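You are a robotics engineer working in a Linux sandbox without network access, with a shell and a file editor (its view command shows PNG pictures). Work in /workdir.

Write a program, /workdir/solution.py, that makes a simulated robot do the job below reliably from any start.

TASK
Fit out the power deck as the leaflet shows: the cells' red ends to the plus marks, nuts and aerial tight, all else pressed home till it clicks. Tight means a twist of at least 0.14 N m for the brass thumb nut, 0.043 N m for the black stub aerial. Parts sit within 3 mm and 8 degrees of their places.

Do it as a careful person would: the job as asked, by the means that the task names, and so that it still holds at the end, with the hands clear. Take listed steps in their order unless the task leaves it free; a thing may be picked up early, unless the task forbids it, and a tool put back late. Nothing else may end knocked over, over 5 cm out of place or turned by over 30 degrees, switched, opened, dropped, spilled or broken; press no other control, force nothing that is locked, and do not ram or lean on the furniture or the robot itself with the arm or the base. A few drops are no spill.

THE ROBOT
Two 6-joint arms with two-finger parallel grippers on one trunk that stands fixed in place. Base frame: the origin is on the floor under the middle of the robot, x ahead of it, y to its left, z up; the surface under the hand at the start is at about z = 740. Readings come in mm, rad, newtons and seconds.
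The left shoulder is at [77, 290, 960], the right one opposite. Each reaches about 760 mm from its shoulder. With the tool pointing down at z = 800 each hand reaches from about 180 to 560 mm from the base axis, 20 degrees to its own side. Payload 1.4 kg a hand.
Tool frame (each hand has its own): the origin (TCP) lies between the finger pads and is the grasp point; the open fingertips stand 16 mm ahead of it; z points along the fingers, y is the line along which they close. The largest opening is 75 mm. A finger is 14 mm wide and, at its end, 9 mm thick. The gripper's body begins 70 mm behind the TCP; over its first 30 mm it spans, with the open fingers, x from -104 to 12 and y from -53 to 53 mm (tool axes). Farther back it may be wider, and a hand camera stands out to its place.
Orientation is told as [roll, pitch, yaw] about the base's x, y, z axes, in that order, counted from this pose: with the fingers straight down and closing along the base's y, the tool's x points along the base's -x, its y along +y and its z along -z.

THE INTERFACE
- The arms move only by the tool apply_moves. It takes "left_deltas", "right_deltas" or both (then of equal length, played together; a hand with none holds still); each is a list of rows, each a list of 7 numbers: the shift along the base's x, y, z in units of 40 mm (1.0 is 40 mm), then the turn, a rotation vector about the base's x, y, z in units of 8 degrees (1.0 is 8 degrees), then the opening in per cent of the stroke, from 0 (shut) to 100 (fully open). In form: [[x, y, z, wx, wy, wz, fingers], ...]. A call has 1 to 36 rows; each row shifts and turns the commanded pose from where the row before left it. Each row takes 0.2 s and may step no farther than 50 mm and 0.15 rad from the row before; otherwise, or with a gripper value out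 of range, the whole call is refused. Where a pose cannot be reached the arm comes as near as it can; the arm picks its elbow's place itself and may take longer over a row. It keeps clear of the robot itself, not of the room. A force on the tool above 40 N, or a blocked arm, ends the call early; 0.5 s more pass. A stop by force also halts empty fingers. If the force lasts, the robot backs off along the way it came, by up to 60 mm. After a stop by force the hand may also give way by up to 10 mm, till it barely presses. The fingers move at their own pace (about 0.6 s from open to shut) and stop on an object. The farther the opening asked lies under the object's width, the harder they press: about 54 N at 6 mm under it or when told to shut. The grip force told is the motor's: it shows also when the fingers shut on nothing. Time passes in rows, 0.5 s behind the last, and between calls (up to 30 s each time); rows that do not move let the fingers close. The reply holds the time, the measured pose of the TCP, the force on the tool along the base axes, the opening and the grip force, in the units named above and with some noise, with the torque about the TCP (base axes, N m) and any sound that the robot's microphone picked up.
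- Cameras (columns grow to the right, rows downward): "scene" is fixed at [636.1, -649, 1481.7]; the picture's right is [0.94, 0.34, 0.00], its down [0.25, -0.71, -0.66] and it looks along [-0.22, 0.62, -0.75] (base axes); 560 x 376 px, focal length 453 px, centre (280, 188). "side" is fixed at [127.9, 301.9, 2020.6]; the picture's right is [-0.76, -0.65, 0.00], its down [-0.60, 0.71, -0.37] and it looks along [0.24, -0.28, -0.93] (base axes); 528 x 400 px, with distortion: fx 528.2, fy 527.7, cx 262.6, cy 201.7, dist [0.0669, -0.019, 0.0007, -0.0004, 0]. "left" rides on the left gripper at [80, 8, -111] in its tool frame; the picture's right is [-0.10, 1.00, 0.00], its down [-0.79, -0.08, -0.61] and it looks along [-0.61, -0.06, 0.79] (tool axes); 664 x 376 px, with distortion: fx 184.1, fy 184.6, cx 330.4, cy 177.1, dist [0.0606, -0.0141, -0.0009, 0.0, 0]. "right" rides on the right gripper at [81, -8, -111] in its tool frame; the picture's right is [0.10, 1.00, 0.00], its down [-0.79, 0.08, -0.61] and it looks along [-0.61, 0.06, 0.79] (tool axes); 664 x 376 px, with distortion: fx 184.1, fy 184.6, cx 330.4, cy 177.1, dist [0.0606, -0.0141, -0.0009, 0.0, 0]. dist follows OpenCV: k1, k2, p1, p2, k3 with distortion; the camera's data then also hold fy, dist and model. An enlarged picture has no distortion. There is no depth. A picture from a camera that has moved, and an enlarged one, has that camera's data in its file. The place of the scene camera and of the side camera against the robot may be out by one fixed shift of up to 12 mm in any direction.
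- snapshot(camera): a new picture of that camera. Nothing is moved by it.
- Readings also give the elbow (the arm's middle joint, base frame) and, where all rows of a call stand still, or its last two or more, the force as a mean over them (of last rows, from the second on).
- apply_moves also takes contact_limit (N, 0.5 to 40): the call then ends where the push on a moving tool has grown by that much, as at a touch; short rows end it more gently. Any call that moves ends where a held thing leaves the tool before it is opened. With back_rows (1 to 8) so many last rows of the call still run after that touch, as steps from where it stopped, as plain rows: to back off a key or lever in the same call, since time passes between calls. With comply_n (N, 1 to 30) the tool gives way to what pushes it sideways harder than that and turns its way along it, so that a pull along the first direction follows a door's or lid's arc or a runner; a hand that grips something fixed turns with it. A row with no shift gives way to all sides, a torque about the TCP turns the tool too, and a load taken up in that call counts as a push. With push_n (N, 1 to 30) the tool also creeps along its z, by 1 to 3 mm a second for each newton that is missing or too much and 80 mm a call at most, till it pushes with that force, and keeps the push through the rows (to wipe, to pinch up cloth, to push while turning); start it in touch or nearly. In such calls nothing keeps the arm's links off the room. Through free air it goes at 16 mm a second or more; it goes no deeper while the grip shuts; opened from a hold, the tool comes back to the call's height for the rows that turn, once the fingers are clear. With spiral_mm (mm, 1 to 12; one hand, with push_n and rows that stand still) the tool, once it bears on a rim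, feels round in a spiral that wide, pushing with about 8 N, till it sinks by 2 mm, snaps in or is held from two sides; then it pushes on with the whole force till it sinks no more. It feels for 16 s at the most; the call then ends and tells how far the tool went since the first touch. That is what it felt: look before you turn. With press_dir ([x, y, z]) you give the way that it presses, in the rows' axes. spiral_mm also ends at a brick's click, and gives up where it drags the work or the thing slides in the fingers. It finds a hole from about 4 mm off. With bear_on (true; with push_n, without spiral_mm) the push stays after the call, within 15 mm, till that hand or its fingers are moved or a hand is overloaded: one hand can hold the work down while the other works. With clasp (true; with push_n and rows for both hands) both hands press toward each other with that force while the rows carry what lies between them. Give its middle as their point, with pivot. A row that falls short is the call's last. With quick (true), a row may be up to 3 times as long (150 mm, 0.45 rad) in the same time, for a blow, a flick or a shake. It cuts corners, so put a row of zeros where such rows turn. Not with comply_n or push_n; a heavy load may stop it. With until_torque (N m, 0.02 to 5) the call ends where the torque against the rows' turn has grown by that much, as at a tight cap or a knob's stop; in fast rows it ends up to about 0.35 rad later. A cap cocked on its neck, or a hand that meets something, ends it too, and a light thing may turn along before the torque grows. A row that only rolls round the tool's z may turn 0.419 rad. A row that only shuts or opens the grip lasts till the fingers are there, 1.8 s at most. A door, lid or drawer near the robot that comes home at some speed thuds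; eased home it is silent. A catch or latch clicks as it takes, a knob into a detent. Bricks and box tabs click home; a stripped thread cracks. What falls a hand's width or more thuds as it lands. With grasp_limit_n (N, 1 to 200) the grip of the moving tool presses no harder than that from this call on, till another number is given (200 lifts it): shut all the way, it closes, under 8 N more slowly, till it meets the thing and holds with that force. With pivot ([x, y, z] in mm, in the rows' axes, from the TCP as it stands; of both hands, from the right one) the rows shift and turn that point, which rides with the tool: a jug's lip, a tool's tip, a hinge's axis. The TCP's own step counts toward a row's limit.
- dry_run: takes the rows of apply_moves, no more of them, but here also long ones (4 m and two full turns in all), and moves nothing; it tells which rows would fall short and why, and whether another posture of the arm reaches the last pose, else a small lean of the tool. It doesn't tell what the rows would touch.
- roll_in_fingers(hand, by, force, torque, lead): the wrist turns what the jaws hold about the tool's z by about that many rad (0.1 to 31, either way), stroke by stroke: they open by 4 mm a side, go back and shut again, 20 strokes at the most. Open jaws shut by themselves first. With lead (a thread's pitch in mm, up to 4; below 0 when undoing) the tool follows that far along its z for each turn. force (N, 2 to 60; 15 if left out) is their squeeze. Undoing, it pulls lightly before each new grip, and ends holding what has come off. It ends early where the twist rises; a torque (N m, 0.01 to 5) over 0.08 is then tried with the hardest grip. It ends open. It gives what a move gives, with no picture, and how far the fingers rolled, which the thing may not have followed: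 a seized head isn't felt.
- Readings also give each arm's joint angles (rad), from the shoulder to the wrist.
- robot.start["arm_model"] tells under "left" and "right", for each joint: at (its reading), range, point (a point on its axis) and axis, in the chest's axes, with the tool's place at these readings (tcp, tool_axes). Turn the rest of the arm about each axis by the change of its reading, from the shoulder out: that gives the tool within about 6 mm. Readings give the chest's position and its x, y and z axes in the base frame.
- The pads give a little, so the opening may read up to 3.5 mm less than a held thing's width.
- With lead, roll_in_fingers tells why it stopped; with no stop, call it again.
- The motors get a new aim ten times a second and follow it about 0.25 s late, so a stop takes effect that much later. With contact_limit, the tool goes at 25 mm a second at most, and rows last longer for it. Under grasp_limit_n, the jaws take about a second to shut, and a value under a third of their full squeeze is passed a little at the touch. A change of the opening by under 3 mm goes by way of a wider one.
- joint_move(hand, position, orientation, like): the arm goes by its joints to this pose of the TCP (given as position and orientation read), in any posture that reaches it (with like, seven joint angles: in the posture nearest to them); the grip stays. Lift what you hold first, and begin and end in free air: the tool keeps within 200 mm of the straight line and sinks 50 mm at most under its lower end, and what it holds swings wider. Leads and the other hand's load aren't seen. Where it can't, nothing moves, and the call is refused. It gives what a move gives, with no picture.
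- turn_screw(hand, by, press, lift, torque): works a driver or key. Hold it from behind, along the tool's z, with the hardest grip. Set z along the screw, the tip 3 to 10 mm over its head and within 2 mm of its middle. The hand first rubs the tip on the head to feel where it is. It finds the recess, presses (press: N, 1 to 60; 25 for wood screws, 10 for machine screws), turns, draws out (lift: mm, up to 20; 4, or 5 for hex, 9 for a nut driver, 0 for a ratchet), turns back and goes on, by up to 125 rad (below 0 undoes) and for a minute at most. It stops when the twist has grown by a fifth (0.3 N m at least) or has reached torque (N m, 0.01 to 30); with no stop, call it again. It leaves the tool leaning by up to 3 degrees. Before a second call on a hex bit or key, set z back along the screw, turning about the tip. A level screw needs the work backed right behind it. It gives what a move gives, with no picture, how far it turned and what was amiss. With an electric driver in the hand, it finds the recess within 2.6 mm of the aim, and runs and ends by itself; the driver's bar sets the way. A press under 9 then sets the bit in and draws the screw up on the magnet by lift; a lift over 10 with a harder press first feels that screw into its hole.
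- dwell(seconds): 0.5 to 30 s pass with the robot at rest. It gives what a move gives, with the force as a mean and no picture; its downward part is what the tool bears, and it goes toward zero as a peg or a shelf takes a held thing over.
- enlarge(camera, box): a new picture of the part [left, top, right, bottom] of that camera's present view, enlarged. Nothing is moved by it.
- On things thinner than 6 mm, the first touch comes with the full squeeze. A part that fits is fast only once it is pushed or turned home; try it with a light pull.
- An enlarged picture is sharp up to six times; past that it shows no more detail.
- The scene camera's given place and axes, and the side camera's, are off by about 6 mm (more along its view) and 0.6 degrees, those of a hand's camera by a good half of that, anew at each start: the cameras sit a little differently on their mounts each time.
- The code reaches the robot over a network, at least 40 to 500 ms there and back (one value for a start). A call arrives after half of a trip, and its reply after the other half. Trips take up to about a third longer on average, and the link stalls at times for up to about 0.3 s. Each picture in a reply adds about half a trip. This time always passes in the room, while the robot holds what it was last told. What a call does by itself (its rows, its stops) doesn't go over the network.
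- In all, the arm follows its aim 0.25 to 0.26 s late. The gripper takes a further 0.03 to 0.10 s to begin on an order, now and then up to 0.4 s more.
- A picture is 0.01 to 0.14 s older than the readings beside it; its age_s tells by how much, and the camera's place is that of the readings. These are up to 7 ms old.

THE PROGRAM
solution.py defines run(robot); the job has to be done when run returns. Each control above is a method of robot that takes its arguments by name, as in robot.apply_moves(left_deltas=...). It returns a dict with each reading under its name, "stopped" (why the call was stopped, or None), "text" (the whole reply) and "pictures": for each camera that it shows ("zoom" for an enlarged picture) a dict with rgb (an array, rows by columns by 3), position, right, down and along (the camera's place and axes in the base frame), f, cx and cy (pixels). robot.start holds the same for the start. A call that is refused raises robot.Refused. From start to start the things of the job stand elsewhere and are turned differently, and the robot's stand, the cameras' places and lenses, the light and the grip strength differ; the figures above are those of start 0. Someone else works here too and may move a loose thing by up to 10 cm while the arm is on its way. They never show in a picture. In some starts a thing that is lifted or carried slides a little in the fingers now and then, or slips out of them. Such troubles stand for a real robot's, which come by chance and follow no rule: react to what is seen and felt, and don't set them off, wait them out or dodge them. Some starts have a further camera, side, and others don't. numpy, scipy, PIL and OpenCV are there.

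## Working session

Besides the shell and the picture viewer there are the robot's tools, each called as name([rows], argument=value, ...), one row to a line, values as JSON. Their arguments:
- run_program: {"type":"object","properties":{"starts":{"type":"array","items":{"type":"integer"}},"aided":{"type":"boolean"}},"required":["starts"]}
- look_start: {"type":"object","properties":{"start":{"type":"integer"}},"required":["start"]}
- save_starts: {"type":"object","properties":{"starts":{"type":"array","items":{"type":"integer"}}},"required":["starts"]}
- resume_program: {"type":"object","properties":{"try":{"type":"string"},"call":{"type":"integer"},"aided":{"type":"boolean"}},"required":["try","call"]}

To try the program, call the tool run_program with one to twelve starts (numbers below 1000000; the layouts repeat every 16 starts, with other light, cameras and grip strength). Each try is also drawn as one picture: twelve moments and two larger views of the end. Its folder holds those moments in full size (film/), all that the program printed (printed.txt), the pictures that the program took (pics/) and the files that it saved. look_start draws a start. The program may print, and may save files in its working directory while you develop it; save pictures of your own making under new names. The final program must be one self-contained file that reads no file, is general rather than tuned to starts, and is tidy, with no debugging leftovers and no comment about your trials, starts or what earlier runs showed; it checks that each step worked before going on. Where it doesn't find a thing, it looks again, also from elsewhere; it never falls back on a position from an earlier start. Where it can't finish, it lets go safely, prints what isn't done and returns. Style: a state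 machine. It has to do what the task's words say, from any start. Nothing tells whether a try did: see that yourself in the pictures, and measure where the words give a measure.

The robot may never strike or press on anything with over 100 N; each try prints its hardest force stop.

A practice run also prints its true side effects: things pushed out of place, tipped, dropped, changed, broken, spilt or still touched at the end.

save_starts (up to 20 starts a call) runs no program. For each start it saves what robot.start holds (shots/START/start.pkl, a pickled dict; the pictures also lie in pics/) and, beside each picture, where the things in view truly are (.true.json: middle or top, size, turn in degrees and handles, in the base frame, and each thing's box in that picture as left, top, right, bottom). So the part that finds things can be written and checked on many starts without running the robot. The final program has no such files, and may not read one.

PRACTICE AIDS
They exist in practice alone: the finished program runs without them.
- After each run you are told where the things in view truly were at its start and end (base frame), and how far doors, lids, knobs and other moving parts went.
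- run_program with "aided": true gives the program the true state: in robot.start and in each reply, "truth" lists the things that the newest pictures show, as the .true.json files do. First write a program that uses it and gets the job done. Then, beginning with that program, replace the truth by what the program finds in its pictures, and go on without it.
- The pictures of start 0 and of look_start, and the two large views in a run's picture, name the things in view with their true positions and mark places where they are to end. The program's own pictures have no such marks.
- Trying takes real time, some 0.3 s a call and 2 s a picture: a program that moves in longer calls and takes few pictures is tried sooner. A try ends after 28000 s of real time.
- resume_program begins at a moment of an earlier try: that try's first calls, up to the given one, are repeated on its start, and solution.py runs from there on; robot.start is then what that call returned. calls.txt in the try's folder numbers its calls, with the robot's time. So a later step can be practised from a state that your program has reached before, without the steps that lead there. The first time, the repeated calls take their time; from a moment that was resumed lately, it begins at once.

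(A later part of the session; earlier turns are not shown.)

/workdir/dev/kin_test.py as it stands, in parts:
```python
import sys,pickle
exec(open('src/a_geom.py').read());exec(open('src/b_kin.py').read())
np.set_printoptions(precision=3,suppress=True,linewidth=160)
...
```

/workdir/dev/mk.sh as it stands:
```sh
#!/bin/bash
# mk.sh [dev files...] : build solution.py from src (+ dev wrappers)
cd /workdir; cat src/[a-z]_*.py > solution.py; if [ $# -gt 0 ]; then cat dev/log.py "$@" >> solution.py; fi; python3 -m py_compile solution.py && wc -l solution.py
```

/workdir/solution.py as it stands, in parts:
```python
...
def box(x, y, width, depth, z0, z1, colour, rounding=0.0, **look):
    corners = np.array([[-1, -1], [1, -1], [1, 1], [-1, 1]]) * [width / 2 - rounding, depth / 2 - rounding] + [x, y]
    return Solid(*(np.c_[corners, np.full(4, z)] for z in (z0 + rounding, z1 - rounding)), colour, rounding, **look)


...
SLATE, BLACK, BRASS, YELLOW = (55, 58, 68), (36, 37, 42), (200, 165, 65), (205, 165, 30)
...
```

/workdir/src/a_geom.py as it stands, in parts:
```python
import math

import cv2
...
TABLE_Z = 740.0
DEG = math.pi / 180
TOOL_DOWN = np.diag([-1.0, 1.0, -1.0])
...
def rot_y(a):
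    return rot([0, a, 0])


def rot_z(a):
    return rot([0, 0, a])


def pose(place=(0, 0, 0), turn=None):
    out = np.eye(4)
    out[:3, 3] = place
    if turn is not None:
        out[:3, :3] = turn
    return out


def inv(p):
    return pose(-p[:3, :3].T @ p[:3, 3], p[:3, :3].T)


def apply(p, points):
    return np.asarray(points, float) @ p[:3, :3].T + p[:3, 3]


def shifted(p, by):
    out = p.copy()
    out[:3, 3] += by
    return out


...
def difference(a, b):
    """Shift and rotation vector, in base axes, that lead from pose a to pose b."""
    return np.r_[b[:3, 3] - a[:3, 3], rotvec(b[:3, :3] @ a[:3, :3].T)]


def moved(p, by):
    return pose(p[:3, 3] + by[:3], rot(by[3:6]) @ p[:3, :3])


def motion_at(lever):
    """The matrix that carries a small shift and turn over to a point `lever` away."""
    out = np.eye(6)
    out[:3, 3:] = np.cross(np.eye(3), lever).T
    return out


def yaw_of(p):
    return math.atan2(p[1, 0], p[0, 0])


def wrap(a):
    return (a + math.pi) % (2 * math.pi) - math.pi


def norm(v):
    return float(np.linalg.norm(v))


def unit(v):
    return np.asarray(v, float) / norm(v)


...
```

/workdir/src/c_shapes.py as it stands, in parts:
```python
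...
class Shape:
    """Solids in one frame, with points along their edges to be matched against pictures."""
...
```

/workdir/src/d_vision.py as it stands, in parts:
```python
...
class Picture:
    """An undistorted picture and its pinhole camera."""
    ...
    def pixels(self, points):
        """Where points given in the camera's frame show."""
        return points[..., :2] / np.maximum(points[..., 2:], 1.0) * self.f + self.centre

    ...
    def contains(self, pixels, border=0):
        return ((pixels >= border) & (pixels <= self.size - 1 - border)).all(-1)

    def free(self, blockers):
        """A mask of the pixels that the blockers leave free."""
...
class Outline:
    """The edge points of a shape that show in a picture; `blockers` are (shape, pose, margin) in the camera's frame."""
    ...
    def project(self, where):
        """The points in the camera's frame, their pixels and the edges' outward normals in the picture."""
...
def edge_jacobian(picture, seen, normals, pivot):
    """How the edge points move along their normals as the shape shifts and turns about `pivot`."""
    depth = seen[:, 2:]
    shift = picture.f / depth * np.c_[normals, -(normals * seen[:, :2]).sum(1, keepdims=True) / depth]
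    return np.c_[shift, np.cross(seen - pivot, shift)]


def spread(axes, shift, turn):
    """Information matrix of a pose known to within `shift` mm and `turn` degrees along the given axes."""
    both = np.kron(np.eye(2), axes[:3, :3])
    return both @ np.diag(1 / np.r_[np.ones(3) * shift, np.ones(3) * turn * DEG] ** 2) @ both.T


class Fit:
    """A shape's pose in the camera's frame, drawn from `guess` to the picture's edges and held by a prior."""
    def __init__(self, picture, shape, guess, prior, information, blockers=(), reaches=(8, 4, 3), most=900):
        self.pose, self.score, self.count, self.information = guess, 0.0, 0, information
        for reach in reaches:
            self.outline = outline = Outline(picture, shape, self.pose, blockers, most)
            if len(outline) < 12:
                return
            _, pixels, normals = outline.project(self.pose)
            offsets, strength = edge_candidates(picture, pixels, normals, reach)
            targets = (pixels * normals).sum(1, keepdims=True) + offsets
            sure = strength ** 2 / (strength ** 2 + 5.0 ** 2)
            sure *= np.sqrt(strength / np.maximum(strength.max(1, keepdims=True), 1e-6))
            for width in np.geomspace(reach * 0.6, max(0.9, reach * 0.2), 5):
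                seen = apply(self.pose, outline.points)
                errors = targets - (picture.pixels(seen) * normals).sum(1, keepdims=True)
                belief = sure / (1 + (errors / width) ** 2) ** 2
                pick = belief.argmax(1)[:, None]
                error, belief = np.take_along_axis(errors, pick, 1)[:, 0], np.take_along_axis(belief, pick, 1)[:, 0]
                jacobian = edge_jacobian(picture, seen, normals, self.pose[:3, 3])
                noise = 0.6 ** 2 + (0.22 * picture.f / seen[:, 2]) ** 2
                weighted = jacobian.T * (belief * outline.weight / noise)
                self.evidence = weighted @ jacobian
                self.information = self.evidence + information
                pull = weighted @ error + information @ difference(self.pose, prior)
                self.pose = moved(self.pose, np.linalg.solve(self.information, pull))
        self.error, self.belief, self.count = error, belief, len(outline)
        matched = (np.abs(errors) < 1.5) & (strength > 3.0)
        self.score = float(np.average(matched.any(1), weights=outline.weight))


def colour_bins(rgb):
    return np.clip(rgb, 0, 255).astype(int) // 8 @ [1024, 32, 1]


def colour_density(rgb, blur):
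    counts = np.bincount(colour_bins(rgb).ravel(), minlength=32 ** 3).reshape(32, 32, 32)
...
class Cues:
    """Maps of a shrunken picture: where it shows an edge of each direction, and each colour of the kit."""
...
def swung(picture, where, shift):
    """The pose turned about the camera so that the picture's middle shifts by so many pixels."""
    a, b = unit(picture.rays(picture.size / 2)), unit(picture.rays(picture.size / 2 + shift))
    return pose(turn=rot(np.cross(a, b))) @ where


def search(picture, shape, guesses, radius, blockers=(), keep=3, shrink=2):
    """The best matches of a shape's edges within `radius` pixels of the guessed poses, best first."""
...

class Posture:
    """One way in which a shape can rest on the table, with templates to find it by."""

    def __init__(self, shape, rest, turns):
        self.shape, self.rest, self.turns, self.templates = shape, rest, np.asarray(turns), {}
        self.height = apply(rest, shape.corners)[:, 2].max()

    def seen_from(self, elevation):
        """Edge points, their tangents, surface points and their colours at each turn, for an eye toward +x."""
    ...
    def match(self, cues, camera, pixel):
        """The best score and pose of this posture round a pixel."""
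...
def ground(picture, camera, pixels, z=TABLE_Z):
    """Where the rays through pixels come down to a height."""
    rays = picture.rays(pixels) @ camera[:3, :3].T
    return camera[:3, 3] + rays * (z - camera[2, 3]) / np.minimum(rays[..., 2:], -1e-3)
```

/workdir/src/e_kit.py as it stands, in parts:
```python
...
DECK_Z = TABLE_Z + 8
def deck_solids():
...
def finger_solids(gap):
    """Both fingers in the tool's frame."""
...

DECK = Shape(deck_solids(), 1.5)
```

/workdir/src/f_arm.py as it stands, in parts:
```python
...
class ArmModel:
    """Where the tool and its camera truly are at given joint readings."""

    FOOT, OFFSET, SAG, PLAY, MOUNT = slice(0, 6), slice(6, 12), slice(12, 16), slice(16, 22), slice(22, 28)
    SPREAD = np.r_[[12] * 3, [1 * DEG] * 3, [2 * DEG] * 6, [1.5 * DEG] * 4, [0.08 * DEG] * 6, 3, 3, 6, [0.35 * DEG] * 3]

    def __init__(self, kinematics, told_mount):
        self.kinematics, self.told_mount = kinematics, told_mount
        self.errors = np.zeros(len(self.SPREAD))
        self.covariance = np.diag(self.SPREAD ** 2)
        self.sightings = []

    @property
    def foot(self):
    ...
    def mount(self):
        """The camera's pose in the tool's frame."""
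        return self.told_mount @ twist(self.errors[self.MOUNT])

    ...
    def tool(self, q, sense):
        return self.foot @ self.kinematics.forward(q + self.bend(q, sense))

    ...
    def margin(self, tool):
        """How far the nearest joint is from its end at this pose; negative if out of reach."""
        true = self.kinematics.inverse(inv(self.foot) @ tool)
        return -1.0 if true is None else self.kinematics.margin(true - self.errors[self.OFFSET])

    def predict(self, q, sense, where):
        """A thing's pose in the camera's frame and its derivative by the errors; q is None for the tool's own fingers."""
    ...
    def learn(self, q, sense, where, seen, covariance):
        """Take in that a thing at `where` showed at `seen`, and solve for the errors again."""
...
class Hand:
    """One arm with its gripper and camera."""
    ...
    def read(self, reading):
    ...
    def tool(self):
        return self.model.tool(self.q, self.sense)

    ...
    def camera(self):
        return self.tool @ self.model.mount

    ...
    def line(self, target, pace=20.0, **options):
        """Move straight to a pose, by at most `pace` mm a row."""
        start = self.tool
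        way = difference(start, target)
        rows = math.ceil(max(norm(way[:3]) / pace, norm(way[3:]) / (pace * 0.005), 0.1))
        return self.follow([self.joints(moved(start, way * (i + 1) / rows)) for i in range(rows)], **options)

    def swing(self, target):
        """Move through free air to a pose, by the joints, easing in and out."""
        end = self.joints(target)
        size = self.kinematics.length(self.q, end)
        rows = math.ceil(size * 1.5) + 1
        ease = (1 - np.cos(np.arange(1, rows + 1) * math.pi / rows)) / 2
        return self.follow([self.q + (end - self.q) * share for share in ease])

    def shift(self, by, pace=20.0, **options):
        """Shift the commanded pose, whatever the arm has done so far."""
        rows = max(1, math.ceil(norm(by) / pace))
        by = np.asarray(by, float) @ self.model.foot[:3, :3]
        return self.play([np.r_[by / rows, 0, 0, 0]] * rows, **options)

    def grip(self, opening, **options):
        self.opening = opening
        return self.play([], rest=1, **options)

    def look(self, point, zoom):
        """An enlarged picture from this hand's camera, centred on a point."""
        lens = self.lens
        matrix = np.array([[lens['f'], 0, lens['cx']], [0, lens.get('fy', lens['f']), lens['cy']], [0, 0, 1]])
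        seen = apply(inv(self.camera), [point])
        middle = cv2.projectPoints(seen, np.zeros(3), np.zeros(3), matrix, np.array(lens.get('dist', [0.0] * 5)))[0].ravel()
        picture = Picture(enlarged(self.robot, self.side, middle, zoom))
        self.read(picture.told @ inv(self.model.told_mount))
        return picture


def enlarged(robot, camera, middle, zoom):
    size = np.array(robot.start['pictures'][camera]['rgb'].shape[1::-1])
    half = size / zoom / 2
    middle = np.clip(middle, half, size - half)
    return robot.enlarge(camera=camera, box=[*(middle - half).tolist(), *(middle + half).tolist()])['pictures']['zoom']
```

```bash
cd /workdir; python3 - <<'E'
s=open('src/a_geom.py').read()
s=s.replace('import math\n','import functools\nimport math\n',1)
s=s.replace('''def wrap(a):''','''def level(p, z):
    """The upright pose at height z that is nearest to p."""
    return pose([*p[:2, 3], z], rot_z(yaw_of(p)))


def wrap(a):''')
open('src/a_geom.py','w').write(s)
s=open('src/d_vision.py').read()
s=s.replace('''        self.pose, self.score, self.count, self.information = guess, 0.0, 0, information
''','''        self.pose, self.score, self.count, self.evidence = guess, 0.0, 0, np.zeros((6, 6))
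''')
s=s.replace('''                self.information = self.evidence + information
                pull = weighted @ error + information @ difference(self.pose, prior)
                self.pose = moved(self.pose, np.linalg.solve(self.information, pull))
''','''                pull = weighted @ error + information @ difference(self.pose, prior)
                self.pose = moved(self.pose, np.linalg.solve(self.evidence + information, pull))
''')
s=s.replace('''        self.score = float(np.average(matched.any(1), weights=outline.weight))
''','''        self.score = float(np.average(matched.any(1), weights=outline.weight))

    def doubt(self, shift, turn):
        """The covariance of what the picture alone says, with so much added for errors common to all its edges."""
        lever = motion_at(-self.pose[:3, :3] @ self.outline.points.mean(0))
        common = lever @ np.linalg.inv(spread(np.eye(4), shift, turn)) @ lever.T
        return np.linalg.inv(self.evidence + spread(np.eye(4), 100, 60)) + common
''')
s=s.replace('''class Posture:''','''def locate(picture, shape, guess, covariance, blockers=()):
    """Fit a shape whose pose in the camera's frame is known to within a covariance, searching first if need be."""
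    outline, starts, reaches = Outline(picture, shape, guess, blockers, most=200), [guess], (8, 5, 3)
    if len(outline) >= 12:
        seen, _, normals = outline.project(guess)
        jacobian = edge_jacobian(picture, seen, normals, guess[:3, 3])
        doubt = math.sqrt(np.percentile((jacobian @ covariance * jacobian).sum(1), 80))
        if doubt > 3:
            middle, count = outline.points.mean(0), 40 if doubt > 9 else 12
            for change in np.random.default_rng(0).multivariate_normal(np.zeros(6), 1.7 * covariance, count):
                other = moved(guess, change)
                starts.append(swung(picture, other, picture.pixels(apply(guess, middle)) - picture.pixels(apply(other, middle))))
            starts = search(picture, shape, starts, min(3.5 * doubt, 150), blockers, keep=4, shrink=3 if doubt > 9 else 2)
            reaches = (14, 9, 6, 4, 3)
    information = np.linalg.inv(covariance)
    return max((Fit(picture, shape, start, guess, information, blockers, reaches) for start in starts or [guess]),
               key=lambda fit: fit.score)


class Posture:''')
open('src/d_vision.py','w').write(s)
s=open('src/e_kit.py').read()
s=s.replace('''DECK = Shape(deck_solids(), 1.5)''','''@functools.lru_cache(None)
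def gripper(gap):
    """The fingers, the gripper's body, the wrist and the camera on its rod, in the tool's frame."""
    return Shape(finger_solids(gap) + [box(-46, 0, 116, 110, -105, -64, SLATE), box(-44, 0, 70, 80, -210, -100, SLATE),
                                       box(90, 0, 30, 46, -138, -112, SLATE), box(35, 0, 100, 30, -150, -128, SLATE)], 8)


DECK = Shape(deck_solids(), 1.5)''')
open('src/e_kit.py','w').write(s)
s=open('src/f_arm.py').read()
s=s.replace("SPREAD = np.r_[[12] * 3, [1 * DEG] * 3,","SPREAD = np.r_[25, 25, 12, 1 * DEG, 1 * DEG, 3 * DEG,").replace(" [2 * DEG] * 6, [1.5 * DEG] * 4, [0.08 * DEG] * 6, 3, 3, 6,"," [2 * DEG] * 6, [1.5 * DEG] * 4,\n                   [0.08 * DEG] * 6, 3, 3, 6,")
a=s.index('    def look(self, point, zoom):')
s=s[:a]+'''    def look(self, point, zoom):
        """An enlarged picture from this hand's camera, centred on a point."""
        lens = self.lens
        matrix = np.array([[lens['f'], 0, lens['cx']], [0, lens.get('fy', lens['f']), lens['cy']], [0, 0, 1]])
        seen = apply(inv(self.camera), [point])
        middle = cv2.projectPoints(seen, np.zeros(3), np.zeros(3), matrix, np.array(lens.get('dist', [0.0] * 5)))[0].ravel()
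        size = np.array(lens['rgb'].shape[1::-1])
        half = size / np.clip(zoom, 1.2, 6) / 2
        middle = np.clip(middle, half, size - half)
        reply = self.robot.enlarge(camera=self.side, box=[*(middle - half).tolist(), *(middle + half).tolist()])
        picture = Picture(reply['pictures']['zoom'])
        self.read(picture.told @ inv(self.model.told_mount))
        return picture

    def blockers(self):
        """What of the hand itself is in its camera's way."""
        into = inv(self.model.mount)
        return [(Shape(gripper(round(self.gap * self.GAP_SCALE)).solids[:8], 50), into, 1.5)]

    def sight(self, picture, shape, where, blockers=(), on_tool=False):
        """Match a shape whose true pose is known, and learn the arm's errors from it. Tells whether it matched."""
        q, common = (None, ([0.15, 0.3, 1.0], 0.5)) if on_tool else (self.q, (0.25, 0.08))
        guess, slopes = self.model.predict(q, self.sense, where)
        covariance = slopes @ self.model.covariance @ slopes.T + np.linalg.inv(spread(guess, 0.6, 0.2))
        fit = locate(picture, shape, guess, covariance, blockers)
        log('sight', self, fit, guess)  # dev
        if fit.score < 0.5 or fit.count < 60:
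            return False
        self.model.learn(q, self.sense, where, fit.pose, fit.doubt(*common))
        return True
'''
open('src/f_arm.py','w').write(s)
E
cat > dev/log.py <<'E'


# ---- development only ----
import pickle as _pickle, time as _time
np.set_printoptions(precision=2, suppress=True, linewidth=200)
_LOG = None; _R = [None]
def log(*a):
    global _LOG
    if _LOG is None: _LOG = open('dbg.txt', 'w', buffering=1)
    if a and a[0] == 'sight':
        _, h, fit, guess = a; d = difference(guess, fit.pose)
        if fit.count: d = motion_at(fit.pose[:3, :3] @ fit.outline.points.mean(0)) @ d
        a = ('sight', h.side, 'score %.2f' % fit.score, fit.count, d[:3], d[3:] / DEG)
    print(_R[0].n - 1 if _R[0] else '', *[round(x, 2) if isinstance(x, float) else x for x in a], file=_LOG)
def keep(tag, **things):
    with open('keep.pkl', 'ab') as f: _pickle.dump((_R[0].n - 1, tag, things), f)
class Logged:
    def __init__(self, robot):
        self._r = robot; self.Refused = robot.Refused; self.start = robot.start; self.log = []; self.n = 0
        self.f = open('log.pkl', 'wb'); _R[0] = self
        self._put('start', {}, robot.start, 0)
    def _put(self, name, kw, r, dt):
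        r2 = dict(r); r2['pictures'] = {c: {k: v for k, v in p.items() if k != 'rgb'} for c, p in r.get('pictures', {}).items()}
        _pickle.dump((self.n, name, kw, r2, dt), self.f); self.f.flush(); self.n += 1
    def __getattr__(self, name):
        def call(**kw):
            t = _time.time()
            r = getattr(self._r, name)(**kw)
            self._put(name, kw, r, _time.time() - t)
            return r
        return call
E
cat > dev/e7.py <<'E'
ROUGH_DECK=Posture(DECK,pose([0,0,8]),np.arange(48)*math.pi/24)
def find_deck(hands):
    for h in sorted(hands.values(),key=lambda h:abs(h.tool[1,3])):
        p=h.look(apply(h.tool,[-45,0,220]),1.3); cam=h.camera; cues=Cues(p,3,10,h.blockers()); res=[]
        for px in np.mgrid[30:p.size[0]:60,30:p.size[1]:60].reshape(2,-1).T:
            g=ground(p,cam,px)
            if min(norm((g-o.kinematics.foot)[:2]) for o in hands.values())<540 and g[0]>200: res.append(ROUGH_DECK.match(cues,cam,px))
        res.sort(key=lambda r:-r[0]); log('rough',[(round(s,2),w[:2,3]) for s,w in res[:3] if s])
        for s,w in res[:2]:
            if not s: continue
            p=h.look(w[:3,3],norm(w[:3,3]-cam[:3,3])/184/0.75); fits=[]
            for flip in (0,math.pi):
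                g=inv(h.camera)@w@pose(turn=rot_z(flip))
                fits.append(locate(p,DECK,g,np.linalg.inv(spread(g,15,[3,3,5])),h.blockers()))
            log('deck',[(round(f.score,2),f.count) for f in fits]); f=max(fits,key=lambda f:f.score)
            if f.score>0.55 and f.count>300:
                D=level(h.camera@f.pose,DECK_Z); h.model.learn(h.q,h.sense,D,f.pose,f.doubt(0.25,0.08)); log(D[:3,3],yaw_of(D)/DEG); return D
def viewpoint(hand,D,point,dist,roll=0):
    f=hand.kinematics.foot; best=None
    for back in (0,60,120,200,300,400):
      for side in (0,-120,120):
        for height in (1,1.3,1.6):
            away=unit(np.r_[(point-f)[:2],0]); eye=point-away*back+side*np.cross([0,0,1],away)+[0,0,dist*height]
            az=math.atan2(eye[1]-f[1],eye[0]-f[0]); v=(point-eye)@rot_z(az)
            tilt=np.clip(math.atan2(v[0],-v[2])-12*DEG*math.cos(roll),-10*DEG,50*DEG)
            R=rot_z(az)@rot_y(-tilt)@rot_z(roll)@TOOL_DOWN; T=pose(eye-R@hand.model.mount[:3,3],R)
            cost=norm(v)**2/-v[2]
            if best and cost>=best[0]: continue
            pts=apply(T,gripper(10).corners)
            if apply(inv(D),pts)[:,1].max()<200 and pts[:,0].min()>170 and pts[:,2].min()>830 and hand.model.margin(T)>0.1: best=(cost,T)
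    return best or (1e9,None)
def run(robot):
    robot=Logged(robot); hands={s:Hand(robot,s) for s in ('left','right')}
    def park(h):
        sg=1 if h.side=='left' else -1
        h.swing(pose([225,sg*430,1000],rot_z(sg*0.5)@TOOL_DOWN))
    D=find_deck(hands)
    if D is None: print('no deck'); return
    G=np.mgrid[180:800:30,-700:900:30].reshape(2,-1).T; G=np.c_[G,np.full(len(G),TABLE_Z)]
    L=apply(inv(D),G); dist={s:np.linalg.norm((G-h.kinematics.foot)[:,:2],axis=1) for s,h in hands.items()}
    todo=(np.linalg.norm(L[:,:2],axis=1)<480)&(np.minimum(*dist.values())<690)&(L[:,1]>-160)
    for h in hands.values(): park(h)
    for s,h in hands.items():
        h.opening=45; n=0
        for x,roll in ((0,0),(-45,-80),(45,-40),(-45,40),(45,80),(45,0)):
            p=apply(D,[x,0,5]); c,T=viewpoint(h,D,p,215,roll*DEG)
            if T is None: continue
            h.swing(T)
            if n==0:
                for g in (45,12):
                    h.grip(g); fs=finger_solids(h.gap*h.GAP_SCALE); h.sight(h.look(h.tool[:3,3],6),Shape(fs[:2]+fs[3:5],0.7),np.eye(4),on_tool=True)
            n+=1; log('view',x,roll,c); h.sight(h.look(p,norm(p-h.camera[:3,3])/100),DECK,D,h.blockers())
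        log('errors',h.model.errors/np.where(h.model.SPREAD>1,1,DEG))
        mine=dist[s]<=np.minimum(*dist.values())
        while (todo&mine).any():
            k=np.flatnonzero(todo&mine); k=k[np.argmin(L[k,1]*3+np.abs(L[k,0])*-1)]
            near=todo&(np.abs(L[:,0]-L[k,0])<280)&(np.abs(L[:,1]-L[k,1])<150); p=(G[near].min(0)+G[near].max(0))/2; p=p+(G[k]-p)*max(0,1-130/max(norm(G[k]-p),1))
            c,T=viewpoint(h,D,p,300); before=todo.sum()
            if T is not None:
                h.swing(T); pic=h.look(p,norm(p-h.camera[:3,3])/184/0.65); keep('survey',camera=h.camera,D=D,gap=h.gap,mount=h.model.mount)
                px=pic.pixels(apply(inv(h.camera),G)); ok=pic.contains(px,25); free=pic.free(h.blockers())
                ok[ok]=free[px[ok,1].astype(int),px[ok,0].astype(int)]>0; todo&=~ok
            todo[k]=False; log('survey',apply(inv(D),p),c,before-todo.sum(),todo.sum())
        rng=np.random.default_rng(1); h.opening=25
        for k in range(4):
            p=apply(D,[rng.uniform(-60,90),rng.uniform(-30,30),52]); f=h.kinematics.foot; az=math.atan2(p[1]-f[1],p[0]-f[0])
            T=pose(p,rot_z(az+rng.uniform(-1.6,1.6))@TOOL_DOWN)
            if h.model.margin(shifted(T,[0,0,30]))<0.05: continue
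            h.swing(shifted(T,[0,0,30])); out=[difference(shifted(T,[0,0,30]),h.tool)]
            for z in ((12,8,5,3,1,0) if k%2 else (0,0,0,0,0,0)):
                h.line(shifted(T,[0,0,z]),pace=8); out.append(difference(shifted(T,[0,0,z]),h.tool))
            log('settle',k,'\n',np.array([np.r_[o[:3],o[3:]/DEG] for o in out]),h.force)
            h.sight(h.look(apply(h.tool,[0,0,45]),4),DECK,D,h.blockers()); h.shift([0,0,30])
        h.opening=75; h.shift([0,0,60]); park(h)
E
dev/mk.sh dev/e7.py
```

```text
1044 solution.py
```

run_program(starts=[17,18,22,28])

```text
start 17: the program crashed; ended at 3 s after 2 calls; force stops 0; side effects: none; picture: runs/011_start17/film.png
truly, at the start (base frame, mm): green main board middle [544.0, 176.0, 755.0], turned -102.0 degrees; brass thumb nut middle [454.0, 242.0, 749.0], turned 72.0 degrees; brass thumb nut middle [465.0, 160.0, 749.0], turned -177.0 degrees; teal round cell middle [500.0, -106.0, 749.0], turned -164.0 degrees; teal round cell middle [569.0, 36.0, 757.0], turned -97.0 degrees; orange cell clamp middle [468.0, -219.0, 745.0], turned -65.0 degrees; finned motor driver middle [353.0, -177.0, 750.0], turned 135.0 degrees; finned motor driver middle [306.0, -110.0, 750.0], turned 84.0 degrees; green charger module middle [519.0, -278.0, 748.0], turned -168.0 degrees; red fuse middle [276.0, -68.0, 743.0], turned 78.0 degrees; blue fuse middle [555.0, -229.0, 743.0], turned 15.0 degrees; black relay middle [286.0, 23.0, 752.0], turned 64.0 degrees; grey radio receiver middle [284.0, 133.0, 750.0], turned 62.0 degrees; black stub aerial middle [596.0, -137.0, 771.0], turned 145.0 degrees; yellow arming link middle [586.0, -91.0, 756.0], turned 125.0 degrees; pickup rear right wheel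 middle [352.0, -494.0, 766.0], turned to 0.0 degrees (shut 0.0, open 360.0)
truly, at the end (base frame, mm): green main board middle [544.0, 176.0, 755.0], turned -102.0 degrees; brass thumb nut middle [454.0, 242.0, 749.0], turned 72.0 degrees; brass thumb nut middle [465.0, 160.0, 749.0], turned -177.0 degrees; teal round cell middle [500.0, -106.0, 749.0], turned -164.0 degrees; teal round cell middle [569.0, 36.0, 757.0], turned -97.0 degrees; orange cell clamp middle [468.0, -219.0, 745.0], turned -65.0 degrees; finned motor driver middle [353.0, -177.0, 750.0], turned 135.0 degrees; finned motor driver middle [306.0, -110.0, 750.0], turned 84.0 degrees; green charger module middle [519.0, -278.0, 748.0], turned -168.0 degrees; red fuse middle [276.0, -68.0, 743.0], turned 78.0 degrees; blue fuse middle [555.0, -229.0, 743.0], turned 15.0 degrees; black relay middle [286.0, 23.0, 752.0], turned 64.0 degrees; grey radio receiver middle [284.0, 133.0, 750.0], turned 62.0 degrees; black stub aerial middle [596.0, -137.0, 771.0], turned 145.0 degrees; yellow arming link middle [586.0, -91.0, 756.0], turned 125.0 degrees; pickup rear right wheel middle [352.0, -494.0, 766.0], turned to 0.0 degrees (shut 0.0, open 360.0)
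truly, parts that move: pickup rear right wheel turns from 0 (shut) to 360 (open) degrees: 0 at the start, 0 to 0 on the way, 0 at the end
Traceback (most recent call last):
  File "solution.py", line 1007, in run
    D=find_deck(hands)
  File "solution.py", line 987, in find_deck
    D=level(h.camera@f.pose,DECK_Z); h.model.learn(h.q,h.sense,D,f.pose,f.doubt(0.25,0.08)); log(D[:3,3],yaw_of(D)/DEG); return D
                                                                                             ~~~^^^^^^^^^^^^^^^^^^^^^^^
  File "solution.py", line 949, in log
    if a and a[0] == 'sight':
             ^^^^^^^^^^^^^^^
ValueError: The truth value of an array with more than one element is ambiguous. Use a.any() or a.all()

start 18: the program crashed; ended at 3 s after 2 calls; force stops 0; side effects: none; picture: runs/011_start18/film.png
truly, at the start (base frame, mm): green main board middle [553.0, 234.0, 755.0], turned -94.0 degrees; brass thumb nut middle [289.0, 199.0, 749.0], turned -152.0 degrees; brass thumb nut middle [412.0, 217.0, 749.0], turned 126.0 degrees; teal round cell middle [487.0, -123.0, 749.0], turned -58.0 degrees; teal round cell middle [486.0, 178.0, 749.0], turned -102.0 degrees; orange cell clamp middle [697.0, -243.0, 745.0], turned 129.0 degrees; finned motor driver middle [264.0, -29.0, 750.0], turned -113.0 degrees; finned motor driver middle [471.0, 43.0, 750.0], turned -75.0 degrees; green charger module middle [282.0, -96.0, 748.0], turned 91.0 degrees; red fuse middle [345.0, 269.0, 743.0], turned -82.0 degrees; blue fuse middle [391.0, -113.0, 743.0], turned -26.0 degrees; black relay middle [283.0, 34.0, 752.0], turned 180.0 degrees; grey radio receiver middle [396.0, 274.0, 750.0], turned 104.0 degrees; black stub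 aerial middle [591.0, -83.0, 771.0], turned 148.0 degrees; yellow arming link middle [389.0, -209.0, 756.0], turned -55.0 degrees; black mudguard middle [325.0, -355.0, 750.0], turned -88.0 degrees
truly, at the end (base frame, mm): green main board middle [553.0, 234.0, 755.0], turned -94.0 degrees; brass thumb nut middle [289.0, 199.0, 749.0], turned -152.0 degrees; brass thumb nut middle [412.0, 217.0, 749.0], turned 126.0 degrees; teal round cell middle [487.0, -123.0, 749.0], turned -58.0 degrees; teal round cell middle [486.0, 178.0, 749.0], turned -102.0 degrees; orange cell clamp middle [697.0, -243.0, 745.0], turned 129.0 degrees; finned motor driver middle [264.0, -29.0, 750.0], turned -113.0 degrees; finned motor driver middle [471.0, 43.0, 750.0], turned -75.0 degrees; green charger module middle [282.0, -96.0, 748.0], turned 91.0 degrees; red fuse middle [345.0, 269.0, 743.0], turned -82.0 degrees; blue fuse middle [391.0, -113.0, 743.0], turned -26.0 degrees; black relay middle [283.0, 34.0, 752.0], turned 180.0 degrees; grey radio receiver middle [396.0, 274.0, 750.0], turned 104.0 degrees; black stub aerial middle [591.0, -83.0, 771.0], turned 148.0 degrees; yellow arming link middle [389.0, -209.0, 756.0], turned -55.0 degrees; black mudguard middle [325.0, -355.0, 750.0], turned -88.0 degrees
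Traceback (most recent call last):
  File "solution.py", line 1007, in run
    D=find_deck(hands)
  File "solution.py", line 987, in find_deck
    D=level(h.camera@f.pose,DECK_Z); h.model.learn(h.q,h.sense,D,f.pose,f.doubt(0.25,0.08)); log(D[:3,3],yaw_of(D)/DEG); return D
                                                                                             ~~~^^^^^^^^^^^^^^^^^^^^^^^
  File "solution.py", line 949, in log
    if a and a[0] == 'sight':
             ^^^^^^^^^^^^^^^
ValueError: The truth value of an array with more than one element is ambiguous. Use a.any() or a.all()

start 22: the program crashed; ended at 3 s after 2 calls; force stops 0; side effects: none; picture: runs/011_start22/film.png
truly, at the start (base frame, mm): green main board middle [494.0, 68.0, 755.0], turned -87.0 degrees; brass thumb nut middle [265.0, 121.0, 749.0], turned 46.0 degrees; brass thumb nut middle [419.0, 95.0, 749.0], turned -55.0 degrees; teal round cell middle [232.0, 45.0, 749.0], turned 72.0 degrees; teal round cell middle [301.0, 55.0, 749.0], turned 55.0 degrees; orange cell clamp middle [520.0, -382.0, 745.0], turned -114.0 degrees; finned motor driver middle [281.0, -433.0, 750.0], turned -177.0 degrees; finned motor driver middle [416.0, -118.0, 750.0], turned -148.0 degrees; green charger module middle [496.0, -271.0, 748.0], turned -25.0 degrees; red fuse middle [593.0, -170.0, 743.0], turned -29.0 degrees; blue fuse middle [237.0, -94.0, 743.0], turned -137.0 degrees; black relay middle [223.0, -228.0, 752.0], turned 78.0 degrees; grey radio receiver middle [371.0, 88.0, 750.0], turned 110.0 degrees; black stub aerial middle [505.0, -324.0, 771.0], turned 143.0 degrees; yellow arming link middle [431.0, -239.0, 756.0], turned -174.0 degrees; cream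 power deck middle [330.0, -110.0, 761.0], turned -90.0 degrees
truly, at the end (base frame, mm): green main board middle [494.0, 68.0, 755.0], turned -87.0 degrees; brass thumb nut middle [265.0, 121.0, 749.0], turned 46.0 degrees; brass thumb nut middle [419.0, 95.0, 749.0], turned -55.0 degrees; teal round cell middle [232.0, 45.0, 749.0], turned 72.0 degrees; teal round cell middle [301.0, 55.0, 749.0], turned 55.0 degrees; orange cell clamp middle [520.0, -382.0, 745.0], turned -114.0 degrees; finned motor driver middle [281.0, -433.0, 750.0], turned -177.0 degrees; finned motor driver middle [416.0, -118.0, 750.0], turned -148.0 degrees; green charger module middle [496.0, -271.0, 748.0], turned -25.0 degrees; red fuse middle [593.0, -170.0, 743.0], turned -29.0 degrees; blue fuse middle [237.0, -94.0, 743.0], turned -137.0 degrees; black relay middle [223.0, -228.0, 752.0], turned 78.0 degrees; grey radio receiver middle [371.0, 88.0, 750.0], turned 110.0 degrees; black stub aerial middle [505.0, -324.0, 771.0], turned 143.0 degrees; yellow arming link middle [431.0, -239.0, 756.0], turned -174.0 degrees; cream power deck middle [330.0, -110.0, 761.0], turned -90.0 degrees
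Traceback (most recent call last):
  File "solution.py", line 1007, in run
    D=find_deck(hands)
  File "solution.py", line 987, in find_deck
    D=level(h.camera@f.pose,DECK_Z); h.model.learn(h.q,h.sense,D,f.pose,f.doubt(0.25,0.08)); log(D[:3,3],yaw_of(D)/DEG); return D
                                                                                             ~~~^^^^^^^^^^^^^^^^^^^^^^^
  File "solution.py", line 949, in log
    if a and a[0] == 'sight':
             ^^^^^^^^^^^^^^^
ValueError: The truth value of an array with more than one element is ambiguous. Use a.any() or a.all()

start 28: the program crashed; ended at 3 s after 2 calls; force stops 0; side effects: none; picture: runs/011_start28/film.png
truly, at the start (base frame, mm): green main board middle [346.0, 536.0, 755.0], turned -35.0 degrees; brass thumb nut middle [227.0, 423.0, 749.0], turned -40.0 degrees; brass thumb nut middle [362.0, 421.0, 749.0], turned 17.0 degrees; teal round cell middle [679.0, 172.0, 749.0], turned 157.0 degrees; teal round cell middle [518.0, 431.0, 749.0], turned -62.0 degrees; orange cell clamp middle [521.0, 244.0, 745.0], turned -6.0 degrees; finned motor driver middle [509.0, 105.0, 750.0], turned 30.0 degrees; finned motor driver middle [431.0, 110.0, 750.0], turned 2.0 degrees; green charger module middle [397.0, 65.0, 748.0], turned -108.0 degrees; red fuse middle [221.0, 365.0, 743.0], turned 121.0 degrees; blue fuse middle [480.0, 408.0, 743.0], turned 31.0 degrees; black relay middle [658.0, 301.0, 752.0], turned -48.0 degrees; grey radio receiver middle [234.0, 227.0, 750.0], turned 47.0 degrees; black stub aerial middle [576.0, 378.0, 771.0], turned -140.0 degrees; yellow arming link middle [609.0, 126.0, 756.0], turned -21.0 degrees; cream power deck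 middle [346.0, 262.0, 761.0], turned -45.0 degrees
truly, at the end (base frame, mm): green main board middle [346.0, 536.0, 755.0], turned -35.0 degrees; brass thumb nut middle [227.0, 423.0, 749.0], turned -40.0 degrees; brass thumb nut middle [362.0, 421.0, 749.0], turned 17.0 degrees; teal round cell middle [679.0, 172.0, 749.0], turned 157.0 degrees; teal round cell middle [518.0, 431.0, 749.0], turned -62.0 degrees; orange cell clamp middle [521.0, 244.0, 745.0], turned -6.0 degrees; finned motor driver middle [509.0, 105.0, 750.0], turned 30.0 degrees; finned motor driver middle [431.0, 110.0, 750.0], turned 2.0 degrees; green charger module middle [397.0, 65.0, 748.0], turned -108.0 degrees; red fuse middle [221.0, 365.0, 743.0], turned 121.0 degrees; blue fuse middle [480.0, 408.0, 743.0], turned 31.0 degrees; black relay middle [658.0, 301.0, 752.0], turned -48.0 degrees; grey radio receiver middle [234.0, 227.0, 750.0], turned 47.0 degrees; black stub aerial middle [576.0, 378.0, 771.0], turned -140.0 degrees; yellow arming link middle [609.0, 126.0, 756.0], turned -21.0 degrees; cream power deck middle [346.0, 262.0, 761.0], turned -45.0 degrees
Traceback (most recent call last):
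  File "solution.py", line 1007, in run
    D=find_deck(hands)
  File "solution.py", line 987, in find_deck
    D=level(h.camera@f.pose,DECK_Z); h.model.learn(h.q,h.sense,D,f.pose,f.doubt(0.25,0.08)); log(D[:3,3],yaw_of(D)/DEG); return D
                                                                                             ~~~^^^^^^^^^^^^^^^^^^^^^^^
  File "solution.py", line 949, in log
    if a and a[0] == 'sight':
             ^^^^^^^^^^^^^^^
ValueError: The truth value of an array with more than one element is ambiguous. Use a.any() or a.all()
```

```bash
cd /workdir; sed -i "s/if a and a\[0\] == 'sight':/if a and isinstance(a[0], str) and a[0] == 'sight':/" dev/log.py
cat > dev/wrap.py <<'E'
_run = run
def run(robot):
    import traceback
    try: _run(robot if isinstance(robot, Logged) else Logged(robot))
    except Exception as e: log(traceback.format_exc()); print('CRASH', repr(e)[:100])
    log('cpu', _time.process_time())
E
sed -i 's/robot=Logged(robot); //' dev/e7.py; dev/mk.sh dev/e7.py dev/wrap.py; cat runs/011_start*/dbg.txt
```

```text
1050 solution.py
1 rough [(0.19, array([356.64,  48.6 ])), (0.14, array([ 371.59, -301.43])), (0.14, array([ 478.53, -288.5 ]))]
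2 deck [(0.81, 1594), (0.56, 1604)]
1 rough [(0.35, array([371.57,  39.4 ])), (0.26, array([369.22,  64.48])), (0.15, array([378.41, -43.1 ]))]
2 deck [(0.87, 1532), (0.52, 1471)]
1 rough [(0.26, array([ 319.05, -115.91])), (0.12, array([ 606.08, -590.16])), (0.12, array([321.64, -89.48]))]
2 deck [(0.84, 1581), (0.55, 1525)]
1 rough [(0.27, array([348.65, 261.48])), (0.17, array([378.62, 242.48])), (0.16, array([387.77, 220.44]))]
2 deck [(0.61, 1569), (0.91, 1621)]
```

run_program(starts=[17,18,22,28])

```text
start 17: the program ran to its end; ended at 201 s after 139 calls; force stops 0; side effects: none; picture: runs/012_start17/film.png
truly, at the start (base frame, mm): green main board middle [544.0, 176.0, 755.0], turned -102.0 degrees; brass thumb nut middle [454.0, 242.0, 749.0], turned 72.0 degrees; brass thumb nut middle [465.0, 160.0, 749.0], turned -177.0 degrees; teal round cell middle [500.0, -106.0, 749.0], turned -164.0 degrees; teal round cell middle [569.0, 36.0, 757.0], turned -97.0 degrees; orange cell clamp middle [468.0, -219.0, 745.0], turned -65.0 degrees; finned motor driver middle [353.0, -177.0, 750.0], turned 135.0 degrees; finned motor driver middle [306.0, -110.0, 750.0], turned 84.0 degrees; green charger module middle [519.0, -278.0, 748.0], turned -168.0 degrees; red fuse middle [276.0, -68.0, 743.0], turned 78.0 degrees; blue fuse middle [555.0, -229.0, 743.0], turned 15.0 degrees; black relay middle [286.0, 23.0, 752.0], turned 64.0 degrees; grey radio receiver middle [284.0, 133.0, 750.0], turned 62.0 degrees; black stub aerial middle [596.0, -137.0, 771.0], turned 145.0 degrees; yellow arming link middle [586.0, -91.0, 756.0], turned 125.0 degrees; pickup rear right wheel middle [352.0, -494.0, 766.0], turned to 0.0 degrees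 (shut 0.0, open 360.0)
truly, at the end (base frame, mm): green main board middle [544.0, 176.0, 755.0], turned -102.0 degrees; brass thumb nut middle [454.0, 242.0, 749.0], turned 72.0 degrees; brass thumb nut middle [465.0, 160.0, 749.0], turned -177.0 degrees; teal round cell middle [500.0, -106.0, 749.0], turned -164.0 degrees; teal round cell middle [569.0, 36.0, 757.0], turned -97.0 degrees; orange cell clamp middle [468.0, -219.0, 745.0], turned -65.0 degrees; finned motor driver middle [353.0, -177.0, 750.0], turned 135.0 degrees; finned motor driver middle [306.0, -110.0, 750.0], turned 84.0 degrees; green charger module middle [519.0, -278.0, 748.0], turned -168.0 degrees; red fuse middle [276.0, -68.0, 743.0], turned 78.0 degrees; blue fuse middle [555.0, -229.0, 743.0], turned 15.0 degrees; black relay middle [286.0, 23.0, 752.0], turned 64.0 degrees; grey radio receiver middle [284.0, 133.0, 750.0], turned 62.0 degrees; black stub aerial middle [596.0, -137.0, 771.0], turned 145.0 degrees; yellow arming link middle [586.0, -91.0, 756.0], turned 125.0 degrees; pickup rear right wheel middle [352.0, -494.0, 766.0], turned to 0.0 degrees (shut 0.0, open 360.0)
truly, parts that move: pickup rear right wheel turns from 0 (shut) to 360 (open) degrees: 0 at the start, 0 to 0 on the way, 0 at the end

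start 18: the program ran to its end; ended at 224 s after 143 calls; force stops 0; side effects: none; picture: runs/012_start18/film.png
truly, at the start (base frame, mm): green main board middle [553.0, 234.0, 755.0], turned -94.0 degrees; brass thumb nut middle [289.0, 199.0, 749.0], turned -152.0 degrees; brass thumb nut middle [412.0, 217.0, 749.0], turned 126.0 degrees; teal round cell middle [487.0, -123.0, 749.0], turned -58.0 degrees; teal round cell middle [486.0, 178.0, 749.0], turned -102.0 degrees; orange cell clamp middle [697.0, -243.0, 745.0], turned 129.0 degrees; finned motor driver middle [264.0, -29.0, 750.0], turned -113.0 degrees; finned motor driver middle [471.0, 43.0, 750.0], turned -75.0 degrees; green charger module middle [282.0, -96.0, 748.0], turned 91.0 degrees; red fuse middle [345.0, 269.0, 743.0], turned -82.0 degrees; blue fuse middle [391.0, -113.0, 743.0], turned -26.0 degrees; black relay middle [283.0, 34.0, 752.0], turned 180.0 degrees; grey radio receiver middle [396.0, 274.0, 750.0], turned 104.0 degrees; black stub aerial middle [591.0, -83.0, 771.0], turned 148.0 degrees; yellow arming link middle [389.0, -209.0, 756.0], turned -55.0 degrees; black mudguard middle [325.0, -355.0, 750.0], turned -88.0 degrees
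truly, at the end (base frame, mm): green main board middle [553.0, 234.0, 755.0], turned -94.0 degrees; brass thumb nut middle [289.0, 199.0, 749.0], turned -152.0 degrees; brass thumb nut middle [412.0, 217.0, 749.0], turned 126.0 degrees; teal round cell middle [487.0, -123.0, 749.0], turned -58.0 degrees; teal round cell middle [486.0, 178.0, 749.0], turned -102.0 degrees; orange cell clamp middle [697.0, -243.0, 745.0], turned 129.0 degrees; finned motor driver middle [264.0, -29.0, 750.0], turned -113.0 degrees; finned motor driver middle [471.0, 43.0, 750.0], turned -75.0 degrees; green charger module middle [282.0, -96.0, 748.0], turned 91.0 degrees; red fuse middle [345.0, 269.0, 743.0], turned -82.0 degrees; blue fuse middle [391.0, -113.0, 743.0], turned -26.0 degrees; black relay middle [283.0, 34.0, 752.0], turned 180.0 degrees; grey radio receiver middle [396.0, 274.0, 750.0], turned 104.0 degrees; black stub aerial middle [591.0, -83.0, 771.0], turned 148.0 degrees; yellow arming link middle [389.0, -209.0, 756.0], turned -55.0 degrees; pickup rear right wheel middle [352.0, -494.0, 766.0], turned to 0.0 degrees (shut 0.0, open 360.0)
truly, parts that move: pickup rear right wheel turns from 0 (shut) to 360 (open) degrees: 0 at the start, 0 to 0 on the way, 0 at the end

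start 22: the program ran to its end; ended at 193 s after 125 calls; force stops 0; side effects: none; picture: runs/012_start22/film.png
truly, at the start (base frame, mm): green main board middle [494.0, 68.0, 755.0], turned -87.0 degrees; brass thumb nut middle [265.0, 121.0, 749.0], turned 46.0 degrees; brass thumb nut middle [419.0, 95.0, 749.0], turned -55.0 degrees; teal round cell middle [232.0, 45.0, 749.0], turned 72.0 degrees; teal round cell middle [301.0, 55.0, 749.0], turned 55.0 degrees; orange cell clamp middle [520.0, -382.0, 745.0], turned -114.0 degrees; finned motor driver middle [281.0, -433.0, 750.0], turned -177.0 degrees; finned motor driver middle [416.0, -118.0, 750.0], turned -148.0 degrees; green charger module middle [496.0, -271.0, 748.0], turned -25.0 degrees; red fuse middle [593.0, -170.0, 743.0], turned -29.0 degrees; blue fuse middle [237.0, -94.0, 743.0], turned -137.0 degrees; black relay middle [223.0, -228.0, 752.0], turned 78.0 degrees; grey radio receiver middle [371.0, 88.0, 750.0], turned 110.0 degrees; black stub aerial middle [505.0, -324.0, 771.0], turned 143.0 degrees; yellow arming link middle [431.0, -239.0, 756.0], turned -174.0 degrees; cream power deck middle [330.0, -110.0, 761.0], turned -90.0 degrees
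truly, at the end (base frame, mm): green main board middle [494.0, 68.0, 755.0], turned -87.0 degrees; brass thumb nut middle [265.0, 121.0, 749.0], turned 46.0 degrees; brass thumb nut middle [419.0, 95.0, 749.0], turned -55.0 degrees; teal round cell middle [232.0, 45.0, 749.0], turned 72.0 degrees; teal round cell middle [301.0, 55.0, 749.0], turned 55.0 degrees; orange cell clamp middle [520.0, -382.0, 745.0], turned -114.0 degrees; finned motor driver middle [281.0, -433.0, 750.0], turned -177.0 degrees; finned motor driver middle [416.0, -118.0, 750.0], turned -148.0 degrees; green charger module middle [496.0, -271.0, 748.0], turned -25.0 degrees; red fuse middle [593.0, -170.0, 743.0], turned -29.0 degrees; blue fuse middle [237.0, -94.0, 743.0], turned -137.0 degrees; black relay middle [223.0, -228.0, 752.0], turned 78.0 degrees; grey radio receiver middle [371.0, 88.0, 750.0], turned 110.0 degrees; black stub aerial middle [505.0, -324.0, 771.0], turned 143.0 degrees; yellow arming link middle [431.0, -239.0, 756.0], turned -174.0 degrees; black mudguard middle [275.0, -505.0, 750.0], turned -88.0 degrees

start 28: the program ran to its end; ended at 209 s after 136 calls; force stops 0; side effects: none; picture: runs/012_start28/film.png
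truly, at the start (base frame, mm): green main board middle [346.0, 536.0, 755.0], turned -35.0 degrees; brass thumb nut middle [227.0, 423.0, 749.0], turned -40.0 degrees; brass thumb nut middle [362.0, 421.0, 749.0], turned 17.0 degrees; teal round cell middle [679.0, 172.0, 749.0], turned 157.0 degrees; teal round cell middle [518.0, 431.0, 749.0], turned -62.0 degrees; orange cell clamp middle [521.0, 244.0, 745.0], turned -6.0 degrees; finned motor driver middle [509.0, 105.0, 750.0], turned 30.0 degrees; finned motor driver middle [431.0, 110.0, 750.0], turned 2.0 degrees; green charger module middle [397.0, 65.0, 748.0], turned -108.0 degrees; red fuse middle [221.0, 365.0, 743.0], turned 121.0 degrees; blue fuse middle [480.0, 408.0, 743.0], turned 31.0 degrees; black relay middle [658.0, 301.0, 752.0], turned -48.0 degrees; grey radio receiver middle [234.0, 227.0, 750.0], turned 47.0 degrees; black stub aerial middle [576.0, 378.0, 771.0], turned -140.0 degrees; yellow arming link middle [609.0, 126.0, 756.0], turned -21.0 degrees; cream power deck middle [346.0, 262.0, 761.0], turned -45.0 degrees
truly, at the end (base frame, mm): green main board middle [346.0, 536.0, 755.0], turned -35.0 degrees; brass thumb nut middle [227.0, 423.0, 749.0], turned -40.0 degrees; brass thumb nut middle [362.0, 421.0, 749.0], turned 17.0 degrees; teal round cell middle [679.0, 172.0, 749.0], turned 157.0 degrees; teal round cell middle [518.0, 431.0, 749.0], turned -62.0 degrees; orange cell clamp middle [521.0, 244.0, 745.0], turned -6.0 degrees; finned motor driver middle [509.0, 105.0, 750.0], turned 30.0 degrees; finned motor driver middle [431.0, 110.0, 750.0], turned 2.0 degrees; green charger module middle [397.0, 65.0, 748.0], turned -108.0 degrees; red fuse middle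 [221.0, 365.0, 743.0], turned 121.0 degrees; blue fuse middle [480.0, 408.0, 743.0], turned 31.0 degrees; black relay middle [658.0, 301.0, 752.0], turned -48.0 degrees; grey radio receiver middle [234.0, 227.0, 750.0], turned 47.0 degrees; black stub aerial middle [576.0, 378.0, 771.0], turned -140.0 degrees; yellow arming link middle [609.0, 126.0, 756.0], turned -21.0 degrees; board rest middle [346.0, 536.0, 745.0], turned -35.0 degrees
```

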